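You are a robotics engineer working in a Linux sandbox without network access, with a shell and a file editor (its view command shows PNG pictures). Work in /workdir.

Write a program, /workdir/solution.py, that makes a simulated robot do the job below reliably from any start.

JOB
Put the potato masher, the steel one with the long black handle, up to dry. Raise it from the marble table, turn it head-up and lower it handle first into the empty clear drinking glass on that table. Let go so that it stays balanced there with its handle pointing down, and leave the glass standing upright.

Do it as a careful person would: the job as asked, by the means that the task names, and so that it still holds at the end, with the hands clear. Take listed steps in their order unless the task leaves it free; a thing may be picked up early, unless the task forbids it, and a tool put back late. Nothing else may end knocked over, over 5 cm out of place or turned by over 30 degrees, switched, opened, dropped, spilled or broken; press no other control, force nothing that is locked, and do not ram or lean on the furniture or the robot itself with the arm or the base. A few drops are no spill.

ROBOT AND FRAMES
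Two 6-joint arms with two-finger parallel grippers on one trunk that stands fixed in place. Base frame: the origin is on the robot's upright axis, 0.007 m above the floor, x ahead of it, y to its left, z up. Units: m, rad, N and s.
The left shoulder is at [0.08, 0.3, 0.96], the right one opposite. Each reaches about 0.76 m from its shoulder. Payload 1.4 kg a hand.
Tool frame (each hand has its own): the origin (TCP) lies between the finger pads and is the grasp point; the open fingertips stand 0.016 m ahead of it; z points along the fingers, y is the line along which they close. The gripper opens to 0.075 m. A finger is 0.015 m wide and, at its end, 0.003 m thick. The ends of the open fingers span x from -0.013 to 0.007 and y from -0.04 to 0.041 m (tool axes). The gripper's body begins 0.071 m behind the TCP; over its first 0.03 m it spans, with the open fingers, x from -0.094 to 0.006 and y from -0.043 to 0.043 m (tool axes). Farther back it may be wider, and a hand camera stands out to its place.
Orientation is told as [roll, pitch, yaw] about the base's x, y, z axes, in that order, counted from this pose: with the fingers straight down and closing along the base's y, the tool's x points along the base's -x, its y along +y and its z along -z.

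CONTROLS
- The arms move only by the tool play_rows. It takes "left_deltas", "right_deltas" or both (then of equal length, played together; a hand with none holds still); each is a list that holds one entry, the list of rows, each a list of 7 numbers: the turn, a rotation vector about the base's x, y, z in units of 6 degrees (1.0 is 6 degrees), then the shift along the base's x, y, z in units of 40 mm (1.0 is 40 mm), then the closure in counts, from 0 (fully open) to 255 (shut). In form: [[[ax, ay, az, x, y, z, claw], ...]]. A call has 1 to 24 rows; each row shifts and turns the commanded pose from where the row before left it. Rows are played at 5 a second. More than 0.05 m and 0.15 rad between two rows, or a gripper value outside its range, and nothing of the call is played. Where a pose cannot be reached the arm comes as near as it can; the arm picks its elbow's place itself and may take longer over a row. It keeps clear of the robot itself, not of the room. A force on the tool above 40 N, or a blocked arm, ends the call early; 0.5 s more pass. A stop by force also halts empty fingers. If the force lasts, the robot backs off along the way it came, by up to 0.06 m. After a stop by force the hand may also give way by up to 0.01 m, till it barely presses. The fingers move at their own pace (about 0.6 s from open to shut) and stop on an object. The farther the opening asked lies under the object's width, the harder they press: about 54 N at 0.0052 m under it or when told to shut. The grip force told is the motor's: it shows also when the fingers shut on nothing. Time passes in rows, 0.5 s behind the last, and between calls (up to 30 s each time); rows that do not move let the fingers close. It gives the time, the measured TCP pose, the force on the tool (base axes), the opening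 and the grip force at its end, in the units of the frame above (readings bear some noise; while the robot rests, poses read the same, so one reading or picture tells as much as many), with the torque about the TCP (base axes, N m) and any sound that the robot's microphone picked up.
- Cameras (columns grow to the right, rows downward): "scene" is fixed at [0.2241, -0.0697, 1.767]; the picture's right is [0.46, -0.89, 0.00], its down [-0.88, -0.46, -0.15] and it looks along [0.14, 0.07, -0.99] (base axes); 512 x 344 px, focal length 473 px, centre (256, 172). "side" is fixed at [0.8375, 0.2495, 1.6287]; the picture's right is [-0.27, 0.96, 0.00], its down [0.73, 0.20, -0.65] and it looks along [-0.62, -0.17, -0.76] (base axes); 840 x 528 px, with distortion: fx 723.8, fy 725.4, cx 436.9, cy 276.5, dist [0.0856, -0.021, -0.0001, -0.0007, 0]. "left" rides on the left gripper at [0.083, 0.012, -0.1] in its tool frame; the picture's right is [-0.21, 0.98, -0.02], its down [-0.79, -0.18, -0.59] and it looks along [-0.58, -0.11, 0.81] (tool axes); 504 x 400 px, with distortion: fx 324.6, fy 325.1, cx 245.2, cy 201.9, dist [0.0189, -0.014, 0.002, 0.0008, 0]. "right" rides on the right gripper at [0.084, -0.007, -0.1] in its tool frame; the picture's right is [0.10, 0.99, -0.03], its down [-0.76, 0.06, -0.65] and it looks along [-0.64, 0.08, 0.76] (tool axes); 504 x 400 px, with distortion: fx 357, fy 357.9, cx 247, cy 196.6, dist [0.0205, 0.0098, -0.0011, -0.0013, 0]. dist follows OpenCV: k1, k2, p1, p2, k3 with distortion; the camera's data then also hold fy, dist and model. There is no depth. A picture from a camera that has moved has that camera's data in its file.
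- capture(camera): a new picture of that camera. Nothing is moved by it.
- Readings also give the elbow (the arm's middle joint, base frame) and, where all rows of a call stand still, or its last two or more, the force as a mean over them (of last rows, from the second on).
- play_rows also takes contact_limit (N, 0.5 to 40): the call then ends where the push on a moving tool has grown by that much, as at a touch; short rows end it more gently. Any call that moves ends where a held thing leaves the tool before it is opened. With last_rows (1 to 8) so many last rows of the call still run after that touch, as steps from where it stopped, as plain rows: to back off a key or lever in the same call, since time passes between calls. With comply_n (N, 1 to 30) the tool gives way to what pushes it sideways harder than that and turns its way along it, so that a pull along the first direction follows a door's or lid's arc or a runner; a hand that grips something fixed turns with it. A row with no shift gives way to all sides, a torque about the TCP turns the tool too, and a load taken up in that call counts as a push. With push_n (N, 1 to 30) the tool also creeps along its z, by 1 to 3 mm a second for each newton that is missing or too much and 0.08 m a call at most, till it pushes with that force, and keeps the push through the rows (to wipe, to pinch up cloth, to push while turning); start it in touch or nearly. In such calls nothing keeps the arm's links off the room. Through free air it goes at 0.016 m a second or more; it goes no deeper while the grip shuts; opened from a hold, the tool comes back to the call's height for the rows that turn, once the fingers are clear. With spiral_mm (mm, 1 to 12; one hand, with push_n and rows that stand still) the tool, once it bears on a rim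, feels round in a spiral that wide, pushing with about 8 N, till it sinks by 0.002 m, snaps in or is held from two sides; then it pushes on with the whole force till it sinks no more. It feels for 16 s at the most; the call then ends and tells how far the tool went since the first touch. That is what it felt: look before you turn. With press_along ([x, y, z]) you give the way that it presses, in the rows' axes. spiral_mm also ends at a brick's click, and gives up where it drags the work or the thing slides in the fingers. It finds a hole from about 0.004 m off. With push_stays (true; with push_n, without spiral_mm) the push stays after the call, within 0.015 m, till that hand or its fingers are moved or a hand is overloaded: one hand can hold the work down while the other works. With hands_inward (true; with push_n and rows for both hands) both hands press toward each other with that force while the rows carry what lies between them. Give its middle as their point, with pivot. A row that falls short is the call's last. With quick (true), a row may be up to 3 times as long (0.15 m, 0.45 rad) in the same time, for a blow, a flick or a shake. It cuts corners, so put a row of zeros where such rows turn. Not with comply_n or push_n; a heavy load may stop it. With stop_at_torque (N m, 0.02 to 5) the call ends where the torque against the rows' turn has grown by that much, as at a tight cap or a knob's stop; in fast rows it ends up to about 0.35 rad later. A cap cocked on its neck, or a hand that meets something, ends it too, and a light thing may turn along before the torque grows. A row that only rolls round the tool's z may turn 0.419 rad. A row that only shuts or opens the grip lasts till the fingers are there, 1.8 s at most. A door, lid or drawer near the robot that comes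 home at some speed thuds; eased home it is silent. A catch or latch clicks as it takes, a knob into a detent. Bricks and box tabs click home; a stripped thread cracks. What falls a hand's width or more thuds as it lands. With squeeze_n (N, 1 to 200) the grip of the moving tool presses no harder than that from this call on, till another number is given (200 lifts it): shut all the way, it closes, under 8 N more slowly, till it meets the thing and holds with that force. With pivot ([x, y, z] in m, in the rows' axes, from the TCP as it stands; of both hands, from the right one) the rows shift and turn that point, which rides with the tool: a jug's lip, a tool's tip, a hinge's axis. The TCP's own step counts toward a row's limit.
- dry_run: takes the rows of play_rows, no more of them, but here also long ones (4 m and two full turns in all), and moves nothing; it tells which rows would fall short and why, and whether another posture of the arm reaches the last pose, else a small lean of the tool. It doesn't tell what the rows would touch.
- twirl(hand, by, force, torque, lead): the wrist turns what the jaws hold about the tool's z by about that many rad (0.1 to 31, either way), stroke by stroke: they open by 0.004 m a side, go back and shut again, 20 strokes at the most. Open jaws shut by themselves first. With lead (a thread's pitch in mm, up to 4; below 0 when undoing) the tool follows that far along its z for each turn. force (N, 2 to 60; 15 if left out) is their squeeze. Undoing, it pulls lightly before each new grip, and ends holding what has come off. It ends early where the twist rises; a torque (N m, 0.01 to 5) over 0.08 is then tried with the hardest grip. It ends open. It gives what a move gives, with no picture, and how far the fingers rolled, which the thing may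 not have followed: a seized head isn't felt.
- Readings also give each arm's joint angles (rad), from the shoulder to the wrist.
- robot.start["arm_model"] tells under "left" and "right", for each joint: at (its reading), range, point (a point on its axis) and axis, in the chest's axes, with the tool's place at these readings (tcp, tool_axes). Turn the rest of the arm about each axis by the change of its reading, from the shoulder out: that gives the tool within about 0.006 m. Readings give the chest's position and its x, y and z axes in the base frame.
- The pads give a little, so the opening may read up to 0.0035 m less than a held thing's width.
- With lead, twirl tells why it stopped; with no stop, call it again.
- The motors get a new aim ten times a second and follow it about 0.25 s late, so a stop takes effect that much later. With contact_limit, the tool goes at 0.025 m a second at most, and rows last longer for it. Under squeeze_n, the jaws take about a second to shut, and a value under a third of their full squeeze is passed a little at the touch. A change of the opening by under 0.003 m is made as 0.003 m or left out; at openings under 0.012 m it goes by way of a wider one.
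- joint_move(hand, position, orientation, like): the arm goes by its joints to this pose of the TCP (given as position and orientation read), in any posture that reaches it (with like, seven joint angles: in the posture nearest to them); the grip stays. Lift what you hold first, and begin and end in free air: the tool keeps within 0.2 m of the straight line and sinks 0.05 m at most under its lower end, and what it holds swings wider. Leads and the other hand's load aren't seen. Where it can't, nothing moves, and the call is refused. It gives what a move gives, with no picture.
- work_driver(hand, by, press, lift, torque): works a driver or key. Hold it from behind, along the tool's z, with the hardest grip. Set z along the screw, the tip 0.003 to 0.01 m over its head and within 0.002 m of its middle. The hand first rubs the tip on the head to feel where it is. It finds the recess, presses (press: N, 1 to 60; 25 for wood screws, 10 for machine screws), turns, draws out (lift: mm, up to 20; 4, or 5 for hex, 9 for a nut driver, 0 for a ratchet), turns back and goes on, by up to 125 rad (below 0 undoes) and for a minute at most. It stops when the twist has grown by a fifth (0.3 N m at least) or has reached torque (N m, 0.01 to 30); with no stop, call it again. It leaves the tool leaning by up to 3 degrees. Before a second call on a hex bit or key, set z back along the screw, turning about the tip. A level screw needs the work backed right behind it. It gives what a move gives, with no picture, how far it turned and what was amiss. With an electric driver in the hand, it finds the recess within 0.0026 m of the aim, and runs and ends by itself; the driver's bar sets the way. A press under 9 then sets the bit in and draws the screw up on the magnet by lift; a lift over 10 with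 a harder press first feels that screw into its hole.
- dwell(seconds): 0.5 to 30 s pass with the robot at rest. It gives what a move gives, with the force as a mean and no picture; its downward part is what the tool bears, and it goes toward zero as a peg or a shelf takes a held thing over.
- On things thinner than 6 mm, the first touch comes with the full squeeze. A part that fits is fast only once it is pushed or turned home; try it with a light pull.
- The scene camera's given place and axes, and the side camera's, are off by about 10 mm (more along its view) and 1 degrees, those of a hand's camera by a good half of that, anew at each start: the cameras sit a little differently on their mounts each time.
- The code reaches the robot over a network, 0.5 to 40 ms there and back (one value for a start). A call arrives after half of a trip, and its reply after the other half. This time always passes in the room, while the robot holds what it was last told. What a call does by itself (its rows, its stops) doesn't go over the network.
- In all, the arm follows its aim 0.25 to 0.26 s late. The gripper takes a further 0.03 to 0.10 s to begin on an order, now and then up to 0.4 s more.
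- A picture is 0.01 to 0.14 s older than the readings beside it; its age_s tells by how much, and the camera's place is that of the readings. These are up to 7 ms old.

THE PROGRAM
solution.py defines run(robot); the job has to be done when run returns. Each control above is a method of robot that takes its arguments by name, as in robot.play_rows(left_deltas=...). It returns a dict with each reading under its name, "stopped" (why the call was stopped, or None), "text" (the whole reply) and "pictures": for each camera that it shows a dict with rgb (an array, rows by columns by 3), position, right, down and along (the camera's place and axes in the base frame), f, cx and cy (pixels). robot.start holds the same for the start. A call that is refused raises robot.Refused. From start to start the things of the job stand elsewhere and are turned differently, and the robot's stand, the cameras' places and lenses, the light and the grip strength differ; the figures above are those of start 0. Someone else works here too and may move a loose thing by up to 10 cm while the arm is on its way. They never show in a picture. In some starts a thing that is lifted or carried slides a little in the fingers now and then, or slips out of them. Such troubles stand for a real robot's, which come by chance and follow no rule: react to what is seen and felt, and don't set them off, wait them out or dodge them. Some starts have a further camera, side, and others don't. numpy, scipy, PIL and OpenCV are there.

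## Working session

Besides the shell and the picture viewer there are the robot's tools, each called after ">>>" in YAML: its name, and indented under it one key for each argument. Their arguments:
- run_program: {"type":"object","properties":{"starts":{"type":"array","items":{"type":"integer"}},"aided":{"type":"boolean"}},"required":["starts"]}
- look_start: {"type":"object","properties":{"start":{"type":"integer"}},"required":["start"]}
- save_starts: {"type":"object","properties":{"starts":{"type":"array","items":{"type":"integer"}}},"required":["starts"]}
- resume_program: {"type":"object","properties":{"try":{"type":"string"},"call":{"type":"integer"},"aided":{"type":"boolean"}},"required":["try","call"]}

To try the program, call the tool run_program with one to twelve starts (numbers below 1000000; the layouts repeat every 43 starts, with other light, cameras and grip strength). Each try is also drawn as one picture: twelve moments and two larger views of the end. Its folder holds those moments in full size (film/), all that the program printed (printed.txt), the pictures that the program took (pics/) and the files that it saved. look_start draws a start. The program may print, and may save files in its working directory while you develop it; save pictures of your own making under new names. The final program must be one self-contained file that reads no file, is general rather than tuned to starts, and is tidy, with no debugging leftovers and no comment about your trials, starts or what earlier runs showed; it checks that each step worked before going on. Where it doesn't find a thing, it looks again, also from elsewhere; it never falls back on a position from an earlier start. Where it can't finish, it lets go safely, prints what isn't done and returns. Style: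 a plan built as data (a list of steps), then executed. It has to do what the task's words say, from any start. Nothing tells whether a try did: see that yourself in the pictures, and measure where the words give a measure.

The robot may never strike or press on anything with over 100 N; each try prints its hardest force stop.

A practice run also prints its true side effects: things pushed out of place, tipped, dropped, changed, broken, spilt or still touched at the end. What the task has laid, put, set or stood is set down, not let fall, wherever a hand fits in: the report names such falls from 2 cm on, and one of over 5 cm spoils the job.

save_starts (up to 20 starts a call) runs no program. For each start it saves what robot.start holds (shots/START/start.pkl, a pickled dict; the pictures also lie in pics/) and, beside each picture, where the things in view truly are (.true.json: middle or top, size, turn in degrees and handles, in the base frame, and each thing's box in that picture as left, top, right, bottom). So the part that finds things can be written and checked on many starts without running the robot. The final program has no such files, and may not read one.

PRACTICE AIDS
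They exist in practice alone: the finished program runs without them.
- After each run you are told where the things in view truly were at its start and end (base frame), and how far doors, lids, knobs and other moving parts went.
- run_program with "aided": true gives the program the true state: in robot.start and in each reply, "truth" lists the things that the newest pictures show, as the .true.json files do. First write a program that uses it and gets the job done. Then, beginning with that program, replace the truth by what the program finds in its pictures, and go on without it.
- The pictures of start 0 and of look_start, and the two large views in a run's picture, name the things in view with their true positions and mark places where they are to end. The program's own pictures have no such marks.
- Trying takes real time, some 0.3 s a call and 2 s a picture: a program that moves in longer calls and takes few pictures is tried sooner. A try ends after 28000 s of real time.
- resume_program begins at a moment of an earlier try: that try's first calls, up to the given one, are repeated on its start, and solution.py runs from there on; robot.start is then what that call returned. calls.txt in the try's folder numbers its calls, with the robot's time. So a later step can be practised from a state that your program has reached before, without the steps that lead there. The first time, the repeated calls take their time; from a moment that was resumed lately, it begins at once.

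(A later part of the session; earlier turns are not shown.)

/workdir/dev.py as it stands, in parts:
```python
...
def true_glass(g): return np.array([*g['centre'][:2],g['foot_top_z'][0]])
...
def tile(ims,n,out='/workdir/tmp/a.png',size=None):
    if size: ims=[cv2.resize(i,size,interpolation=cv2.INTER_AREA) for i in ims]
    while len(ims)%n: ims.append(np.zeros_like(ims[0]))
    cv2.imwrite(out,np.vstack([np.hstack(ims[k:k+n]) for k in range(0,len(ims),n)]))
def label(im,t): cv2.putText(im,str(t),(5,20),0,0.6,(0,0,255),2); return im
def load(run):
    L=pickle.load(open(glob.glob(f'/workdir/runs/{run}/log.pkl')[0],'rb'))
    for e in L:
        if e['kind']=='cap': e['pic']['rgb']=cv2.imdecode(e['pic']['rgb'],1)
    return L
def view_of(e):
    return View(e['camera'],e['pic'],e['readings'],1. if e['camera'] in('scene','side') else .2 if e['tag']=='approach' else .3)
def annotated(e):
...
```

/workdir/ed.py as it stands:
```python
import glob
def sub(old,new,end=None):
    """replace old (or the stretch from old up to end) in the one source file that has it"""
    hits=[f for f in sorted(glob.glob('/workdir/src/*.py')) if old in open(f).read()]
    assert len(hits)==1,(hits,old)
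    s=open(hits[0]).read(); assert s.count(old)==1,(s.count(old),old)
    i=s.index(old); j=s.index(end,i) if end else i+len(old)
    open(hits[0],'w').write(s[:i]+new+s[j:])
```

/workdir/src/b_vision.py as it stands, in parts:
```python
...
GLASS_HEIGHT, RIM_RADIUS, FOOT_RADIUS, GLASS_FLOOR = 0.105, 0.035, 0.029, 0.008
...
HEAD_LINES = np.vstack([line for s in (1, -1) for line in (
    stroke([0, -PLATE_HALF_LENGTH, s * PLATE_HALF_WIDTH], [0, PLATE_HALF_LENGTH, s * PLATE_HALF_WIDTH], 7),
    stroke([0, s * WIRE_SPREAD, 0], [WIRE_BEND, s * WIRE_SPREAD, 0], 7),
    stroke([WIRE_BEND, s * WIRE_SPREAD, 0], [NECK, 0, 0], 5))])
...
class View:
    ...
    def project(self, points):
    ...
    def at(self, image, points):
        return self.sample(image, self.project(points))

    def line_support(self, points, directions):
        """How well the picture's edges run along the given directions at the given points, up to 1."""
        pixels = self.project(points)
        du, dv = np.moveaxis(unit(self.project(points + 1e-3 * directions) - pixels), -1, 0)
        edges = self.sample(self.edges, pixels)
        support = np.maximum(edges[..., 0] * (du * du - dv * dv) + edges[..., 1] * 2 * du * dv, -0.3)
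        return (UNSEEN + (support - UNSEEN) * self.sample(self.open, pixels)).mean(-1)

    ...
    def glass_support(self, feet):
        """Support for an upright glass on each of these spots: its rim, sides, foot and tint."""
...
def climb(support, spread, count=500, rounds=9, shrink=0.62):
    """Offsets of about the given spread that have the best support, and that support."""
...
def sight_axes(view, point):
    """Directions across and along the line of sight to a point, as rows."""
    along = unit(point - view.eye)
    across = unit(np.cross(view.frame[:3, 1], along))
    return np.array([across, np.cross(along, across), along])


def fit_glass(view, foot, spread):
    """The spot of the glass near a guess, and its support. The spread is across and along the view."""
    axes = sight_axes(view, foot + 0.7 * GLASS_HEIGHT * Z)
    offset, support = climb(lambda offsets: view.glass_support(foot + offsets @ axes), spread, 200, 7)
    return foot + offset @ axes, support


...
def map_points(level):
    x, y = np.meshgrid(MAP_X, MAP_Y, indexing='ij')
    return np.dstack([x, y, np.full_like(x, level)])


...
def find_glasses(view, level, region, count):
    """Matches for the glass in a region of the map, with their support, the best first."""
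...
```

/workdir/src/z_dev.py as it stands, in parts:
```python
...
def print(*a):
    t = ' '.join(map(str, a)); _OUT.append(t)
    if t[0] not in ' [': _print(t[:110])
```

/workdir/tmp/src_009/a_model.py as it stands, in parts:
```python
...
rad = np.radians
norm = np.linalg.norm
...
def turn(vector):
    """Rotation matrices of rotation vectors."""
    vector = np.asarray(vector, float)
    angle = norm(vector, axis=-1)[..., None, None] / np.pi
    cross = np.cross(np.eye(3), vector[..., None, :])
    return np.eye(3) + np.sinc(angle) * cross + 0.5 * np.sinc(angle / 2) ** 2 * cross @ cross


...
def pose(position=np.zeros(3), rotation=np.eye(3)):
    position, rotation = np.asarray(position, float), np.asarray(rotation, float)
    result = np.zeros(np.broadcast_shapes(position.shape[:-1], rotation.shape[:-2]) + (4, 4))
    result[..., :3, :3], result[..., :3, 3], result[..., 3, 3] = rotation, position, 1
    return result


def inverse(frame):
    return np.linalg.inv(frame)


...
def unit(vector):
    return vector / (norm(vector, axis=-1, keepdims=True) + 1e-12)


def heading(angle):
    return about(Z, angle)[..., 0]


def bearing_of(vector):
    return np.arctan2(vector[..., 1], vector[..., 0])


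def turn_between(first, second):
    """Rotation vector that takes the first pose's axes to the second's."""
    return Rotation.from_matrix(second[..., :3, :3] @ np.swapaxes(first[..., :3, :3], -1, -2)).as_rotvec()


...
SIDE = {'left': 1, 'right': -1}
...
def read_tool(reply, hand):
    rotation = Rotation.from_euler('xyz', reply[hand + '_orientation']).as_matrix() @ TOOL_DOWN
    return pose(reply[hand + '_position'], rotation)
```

View /workdir/tmp/a.png

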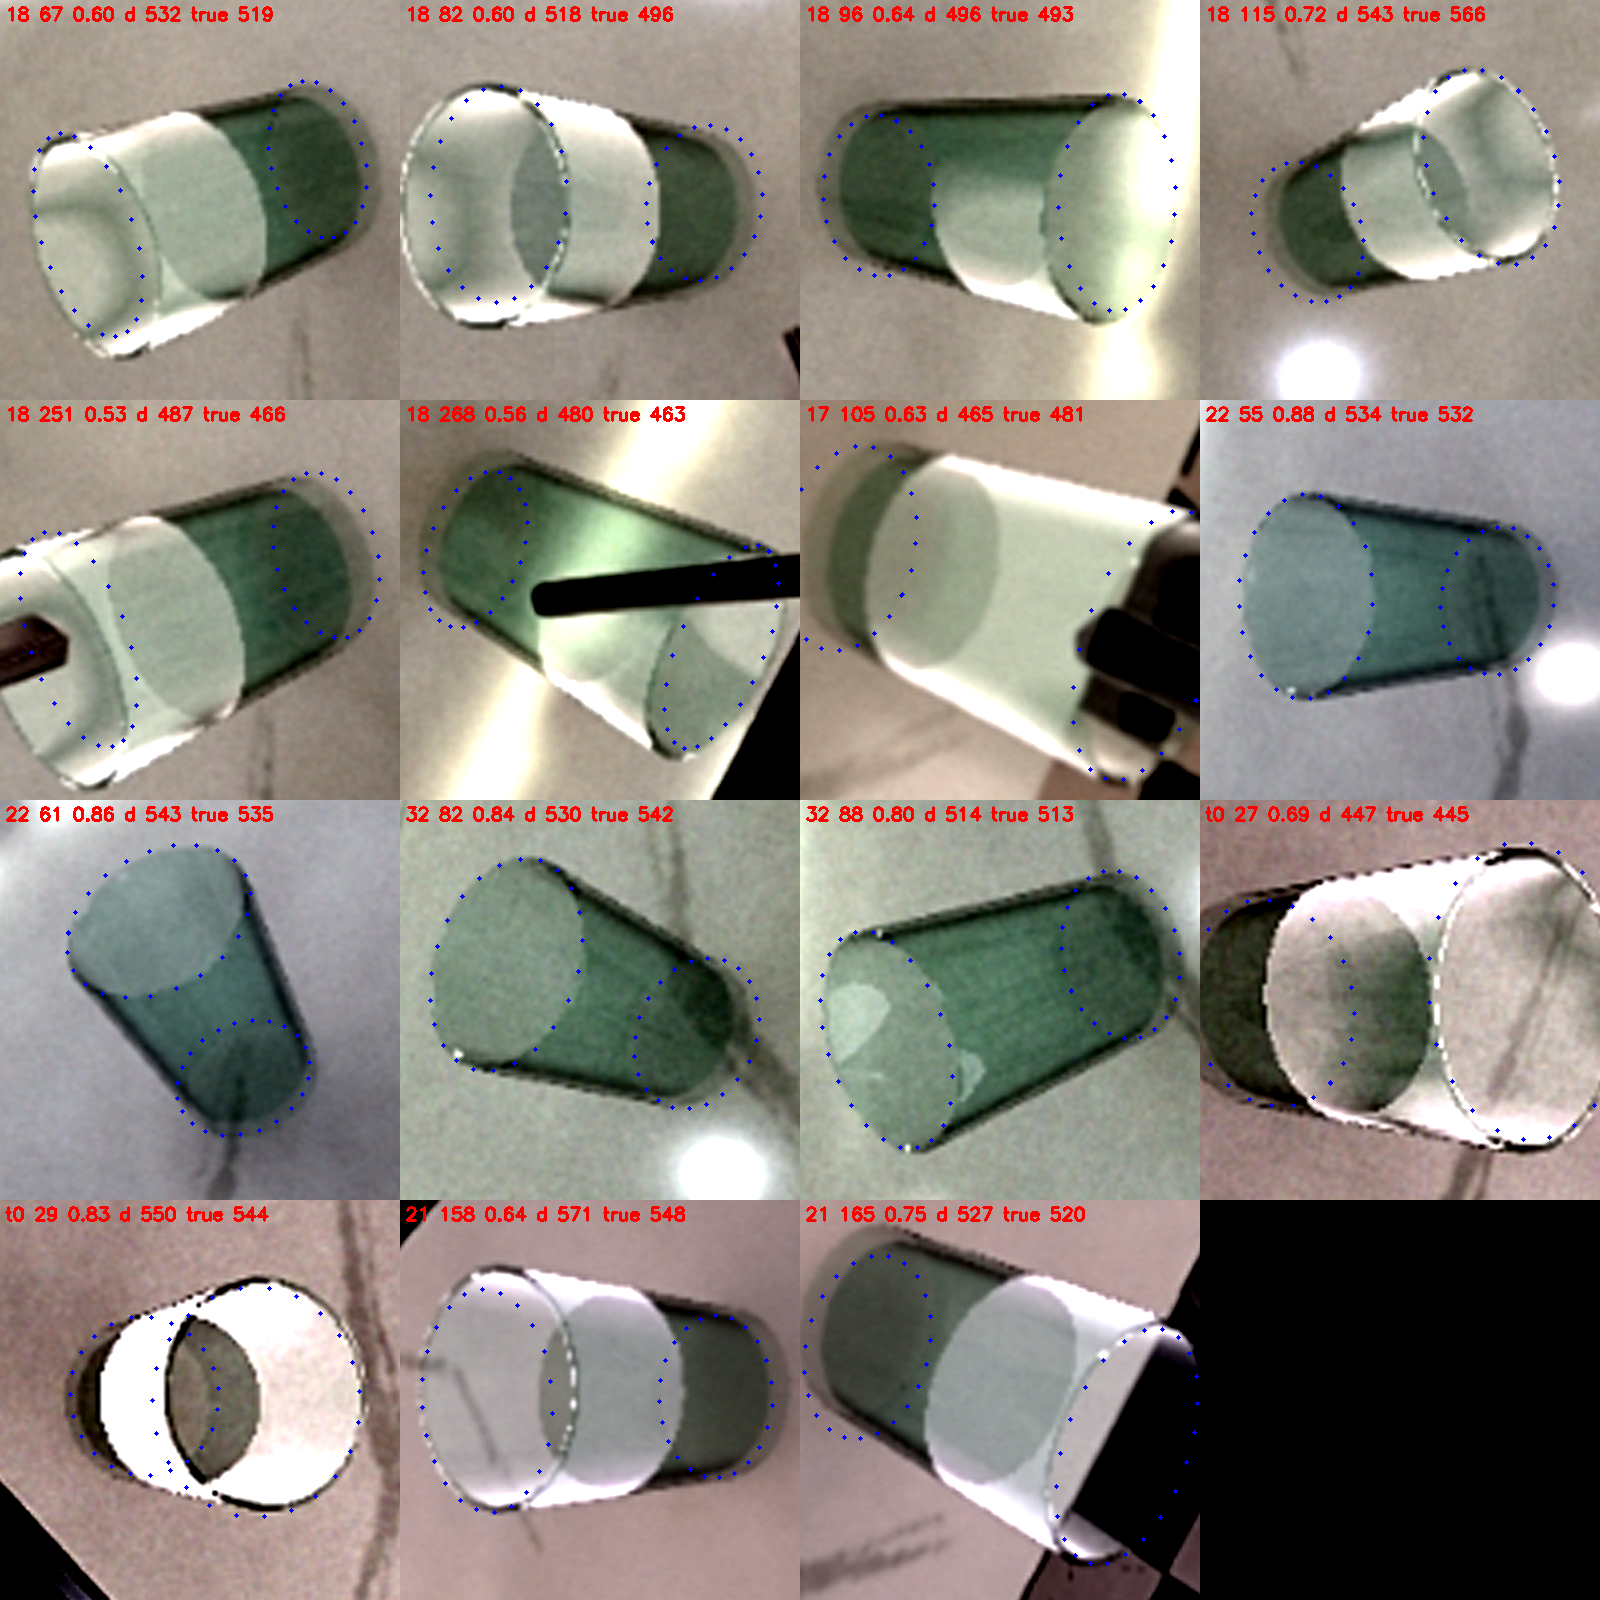

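```bash
cd /workdir && cat > tmp/e3.py <<'EOF'
import sys; sys.path.insert(0,'/workdir')
from ed import sub
sub('''    def glass_support(self, feet):''','''    def glass_support(self, glasses):
        """Support for the glass in each of these poses: for its rim, sides, foot and tint."""
        to_eye = place(inverse(glasses), self.eye)
        bearing = bearing_of(to_eye)[:, None]
        flare = (RIM_RADIUS - FOOT_RADIUS) / GLASS_HEIGHT
        edge = np.arccos(np.clip((FOOT_RADIUS + flare * to_eye[:, 2:])
                                 / (norm(to_eye[:, :2], axis=1, keepdims=True) + 1e-6), -1, 1))

        def wall(angles, heights, beyond=0.0):
            angles, heights = np.broadcast_arrays(bearing + angles, heights)
            out = np.stack([np.cos(angles), np.sin(angles), 0 * angles], -1)
            heights = heights[..., None]
            return place(glasses, out * (FOOT_RADIUS + flare * heights + beyond) + heights * Z), out

        flanks, levels = edge * np.repeat([1, -1], 8), np.tile(np.linspace(0.1, 0.9, 8), 2) * GLASS_HEIGHT
        points, out = wall(np.linspace(0, 2 * np.pi, 28, endpoint=False), GLASS_HEIGHT)
        support = 0.5 * self.line_support(points, orient(glasses, np.cross(Z, out)))
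        points, out = wall(flanks, levels)
        support += 0.27 * self.line_support(points, orient(glasses, Z + flare * out))
        points, out = wall(edge * np.linspace(-1, 1, 8), 0.006)
        support += 0.13 * self.line_support(points, orient(glasses, np.cross(Z, out)))
''','''        inner, outer = (self.at(self.green''')
sub('''def place(frame, points):''','''def orient(frame, directions):
    return np.asarray(directions, float) @ np.swapaxes(frame[..., :3, :3], -1, -2)


def place(frame, points):
    """Points given in a frame (or in each of many frames), in base coordinates."""
    return orient(frame, points) + (frame[..., :3, 3] if np.ndim(points) == 1 else frame[..., None, :3, 3])


''','''def unit(vector)''')
sub('''        directions = HEAD_LINES[:, 3:] @''','''        return handle, self.line_support(place(mashers, HEAD_LINES[:, :3]), orient(mashers, HEAD_LINES[:, 3:]))

''','''    def glass_support''')
sub('''def fit_glass(view, foot, spread):''','''def fit_glass(view, foot):
    """The pose of the glass near a spot, and its support. Seen from a hand, it may seem tilted."""
    middle = foot + 0.7 * GLASS_HEIGHT * Z
    axes = sight_axes(view, middle)

    def moved(offsets):
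        return pose(middle + offsets[..., :3] @ axes, turn(offsets[..., 3:] @ [X, Y])) @ pose(foot - middle)

    spread = (0.005, 0.005, 0.025, rad(4), rad(4)) if view.name in SIDE else (0.003, 0.003, 0.012, 0, 0)
    offset, support = climb(lambda offsets: view.glass_support(moved(offsets)), spread, 300)
    return moved(offset), support


''','''def fit_masher''')
sub('''view.glass_support(points[region])''','''view.glass_support(pose(points[region]))''')
sub('''fit_glass(view, points[cell], (0.003, 0.003, 0.012))''','''fit_glass(view, points[cell])''')
EOF
python tmp/e3.py; cat > tmp/s4.py <<'EOF'
exec(open('/workdir/dev.py').read())
R=[]
for run in sys.argv[1:]:
    for e in load(run):
        if not(e['kind']=='cap' and e.get('glass') and e['camera'] in SIDE and e['tag']!='survey' and 'juice glass' in e['truth'] and e['truth']['juice glass']['tilt']<5): continue
        v=view_of(e); foot=e['glass'][0][1]; t=time.time()
        ms=find_glasses(v,foot[2],norm(map_points(foot[2])-foot,axis=-1)<.15,3); G,s=ms[0]; tg=true_glass(e['truth']['juice glass'])
        le=place(inverse(G),v.eye); te=v.eye-tg
        c=v.project(place(G,.055*Z)); k=2.5
        M=np.array([[k,0,130-k*c[0]],[0,k,130-k*c[1]]]); im=cv2.warpAffine(e['pic']['rgb'][...,::-1],M,(260,260),flags=cv2.INTER_CUBIC).astype(float)
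        im=np.clip((im-np.median(im))*2+150,0,255).astype(np.uint8); o=heading(np.linspace(0,6.28,24))
        for u in v.project(place(G,np.vstack([o*FOOT_RADIUS,o*RIM_RADIUS+Z*GLASS_HEIGHT]))): cv2.circle(im,tuple(int(round(a)) for a in M@[*u,1]),1,(255,0,0),-1)
        R.append((s,1e3*(norm(le)-norm(te)),np.degrees(np.arcsin(unit(le)[2])-np.arcsin(unit(te)[2])),np.degrees(np.arccos(G[2,2])),label(im,f"{run[-2:]} {e['n']} {s:.2f}"),time.time()-t))
    A=np.array([r[:4] for r in R]); print(run,len(A),'mean',A.mean(0),'sd',A.std(0),'min',A.min(0),'max',A.max(0),R[-1][-1])
R.sort(key=lambda r:r[0]); tile([r[4] for r in R[:18]],6)
EOF
python tmp/s4.py 010_start18 010_start17 010_start21 010_start22 010_start28 010_start32 009_start0 009_start16
```

```text
010_start18 18 mean [ 0.711 -8.876 -1.717  3.923] sd [ 0.064 15.147  1.348  1.614] min [  0.561 -36.35   -4.486   1.1  ] max [ 0.8   11.902  0.184  6.798] 0.16702890396118164
010_start17 22 mean [ 0.716 -6.129 -1.287  4.141] sd [ 0.062 18.699  1.913  1.751] min [  0.561 -36.35   -4.486   1.1  ] max [ 0.802 38.039  3.739  8.07 ] 0.1605548858642578
010_start21 26 mean [ 0.722 -7.489 -1.542  4.113] sd [ 0.063 18.519  2.342  2.006] min [  0.561 -36.35   -8.734   1.1  ] max [ 0.84  38.039  3.739  8.996] 0.16617250442504883
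010_start22 34 mean [ 0.741 -4.03  -1.281  3.447] sd [ 0.071 17.524  2.135  2.161] min [  0.561 -36.35   -8.734   0.344] max [ 0.885 38.039  3.739  8.996] 0.16397333145141602
010_start28 45 mean [ 0.739 -0.98  -1.429  3.269] sd [ 0.074 17.48   2.402  2.315] min [  0.561 -36.35   -8.734   0.344] max [ 0.885 38.039  3.739  8.996] 0.17694830894470215
010_start32 53 mean [ 0.741 -1.928 -1.209  2.963] sd [ 0.078 16.609  2.293  2.273] min [  0.561 -36.35   -8.734   0.235] max [ 0.885 38.039  3.739  8.996] 0.1900033950805664
009_start0 61 mean [ 0.742 -1.607 -0.963  3.062] sd [ 0.08  15.76   2.398  2.163] min [  0.561 -36.35   -8.734   0.235] max [ 0.885 38.039  5.134  8.996] 0.18005061149597168
009_start16 69 mean [ 0.74   0.433 -0.531  3.212] sd [ 0.078 16.416  2.643  2.133] min [  0.561 -36.35   -8.734   0.235] max [ 0.885 38.039  5.253  8.996] 0.17476534843444824
```

View /workdir/tmp/a.png

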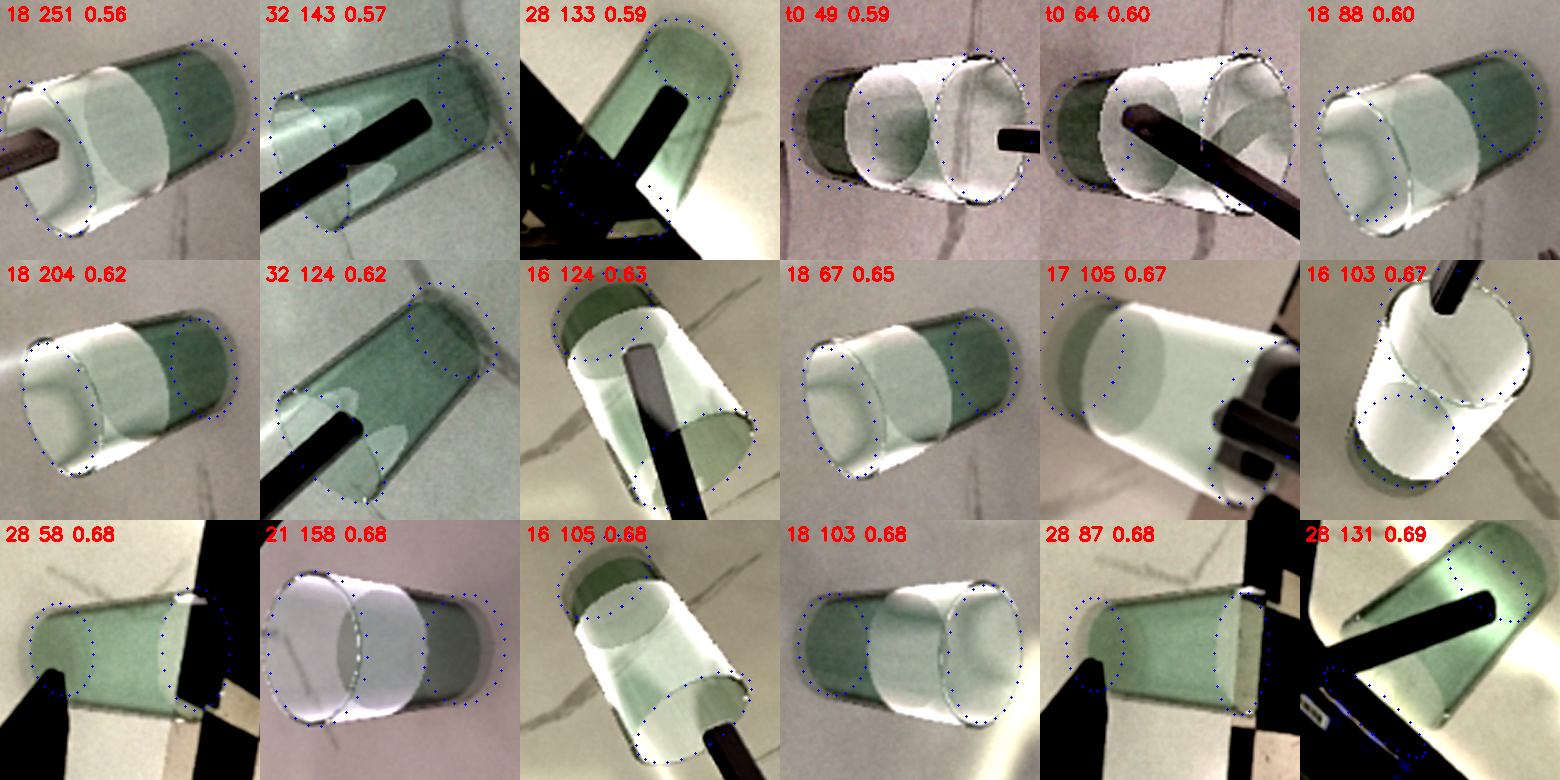

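```bash
cd /workdir && python - <<'EOF'
from ed import sub
sub('''wall(edge * np.linspace(-1, 1, 8), 0.006)
        support += 0.13''','''wall(edge * np.linspace(-1, 1, 14), np.tile([0, 0.0065], 7))
        support += 0.15''')
sub('''support = 0.5 * self.line''','''support = 0.48 * self.line''')
EOF
python tmp/s4.py 010_start18 010_start17 010_start21 010_start22 010_start28 010_start32 009_start0 009_start16 | tail -1; sed -i "s/'approach' else .3)/'approach' else .42)/" dev.py;  python tmp/s4.py 010_start18 010_start17 010_start21 010_start22 010_start28 010_start32 009_start0 009_start16 | tail -1
```

```text
009_start16 69 mean [ 0.74   2.576 -0.045  3.518] sd [ 0.076 14.827  2.729  2.177] min [  0.565 -26.286  -6.97    0.117] max [ 0.884 38.71  10.636 11.18 ] 0.17417359352111816
009_start16 69 mean [ 0.746  3.147 -0.008  3.47 ] sd [ 0.069 12.478  2.09   2.124] min [  0.583 -28.016  -8.39    0.475] max [ 0.88  33.852  5.72   8.188] 0.1862490177154541
```

View /workdir/tmp/a.png

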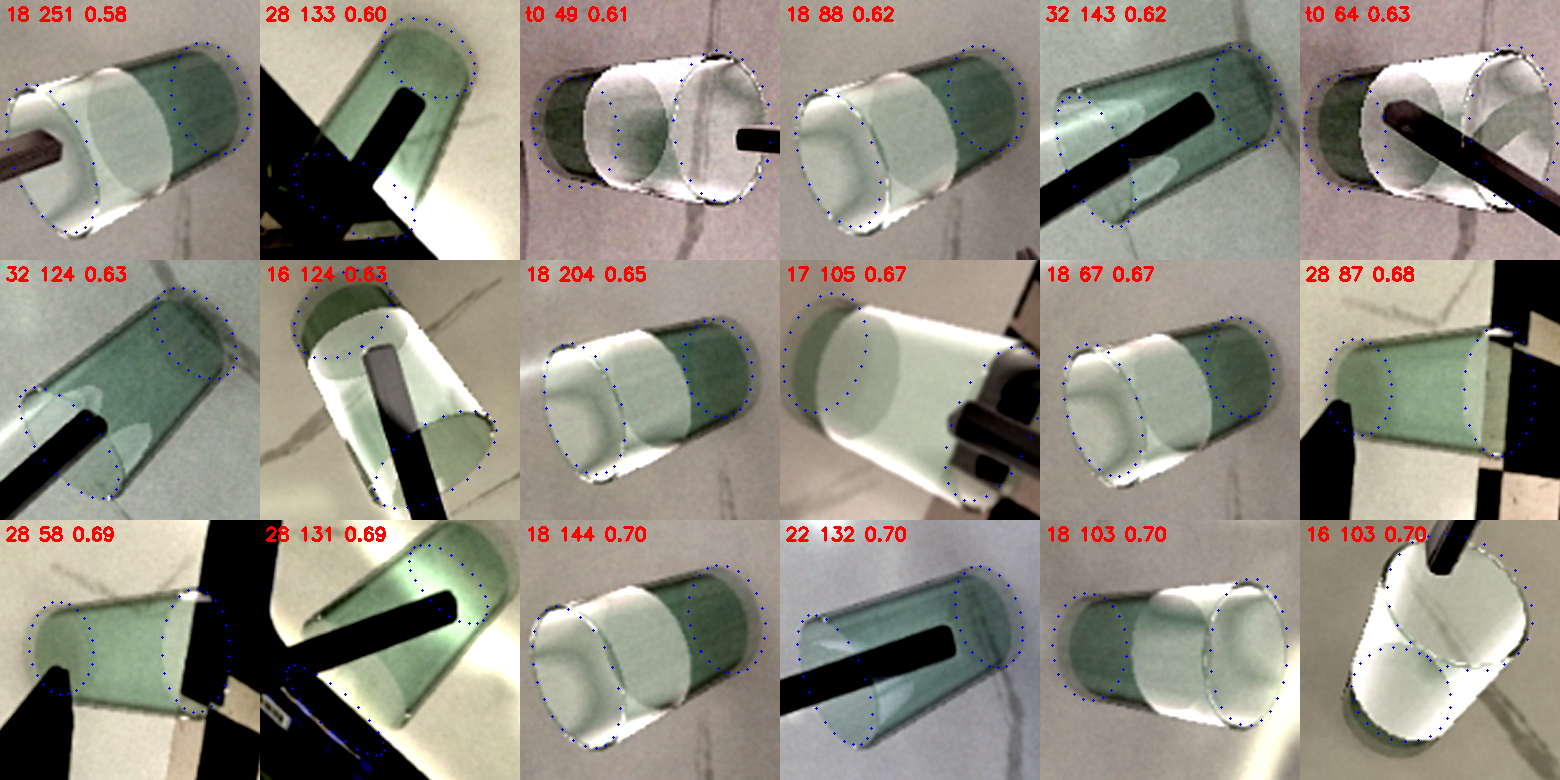

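```bash
cd /workdir && cat > tmp/t6.py <<'EOF'
exec(open('/workdir/dev.py').read())
for run in sys.argv[1:]:
    L=[e for e in pickle.load(open(f'/workdir/runs/{run}/log.pkl','rb')) if e['kind']=='play_rows']
    hs=['left' if 'left_deltas' in e['kw'] else 'right' for e in L]; k=0
    for i,e in enumerate(L[:-3]):
        h=hs[i]
        if e['tag']=='centre' and e['out'][h+'_width']>.05 and hs[i+1]!=h and hs[i+2]!=h and k<7:
            k+=1; T=[read_tool(x['out'],h) for x in L[i:i+3]]
            print(run,e['n'],[('%.1f s'%(L[i+j+1]['out']['clock']-L[i+j]['out']['clock']),'%.1f mm'%(1e3*norm((T[j+1]-T[j])[:3,3])),'%.2f deg'%np.degrees(norm(turn_between(T[j],T[j+1])))) for j in range(2)])
EOF
python tmp/t6.py 010_start18 010_start28
```

```text
010_start18 66 [('1.7 s', '1.0 mm', '0.18 deg'), ('1.6 s', '0.0 mm', '0.00 deg')]
010_start18 72 [('1.7 s', '3.2 mm', '0.43 deg'), ('0.9 s', '0.1 mm', '0.00 deg')]
010_start18 81 [('1.7 s', '0.9 mm', '0.12 deg'), ('1.7 s', '0.1 mm', '0.00 deg')]
010_start18 87 [('1.7 s', '1.5 mm', '0.15 deg'), ('1.0 s', '0.0 mm', '0.00 deg')]
010_start18 95 [('1.7 s', '1.0 mm', '0.13 deg'), ('1.0 s', '0.0 mm', '0.00 deg')]
010_start18 102 [('1.7 s', '0.4 mm', '0.00 deg'), ('1.4 s', '0.0 mm', '0.00 deg')]
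010_start18 114 [('1.7 s', '0.2 mm', '0.00 deg'), ('1.4 s', '0.0 mm', '0.00 deg')]
010_start28 37 [('1.7 s', '0.1 mm', '0.00 deg'), ('1.6 s', '0.0 mm', '0.00 deg')]
010_start28 43 [('1.7 s', '0.1 mm', '0.00 deg'), ('0.9 s', '0.0 mm', '0.00 deg')]
010_start28 50 [('1.7 s', '0.1 mm', '0.13 deg'), ('1.0 s', '0.0 mm', '0.00 deg')]
010_start28 57 [('1.7 s', '0.1 mm', '0.11 deg'), ('1.1 s', '0.0 mm', '0.00 deg')]
010_start28 64 [('1.7 s', '0.1 mm', '0.10 deg'), ('0.9 s', '0.0 mm', '0.00 deg')]
010_start28 79 [('1.7 s', '0.5 mm', '0.11 deg'), ('1.0 s', '0.0 mm', '0.00 deg')]
010_start28 86 [('1.8 s', '0.4 mm', '0.11 deg'), ('0.9 s', '0.0 mm', '0.00 deg')]
```

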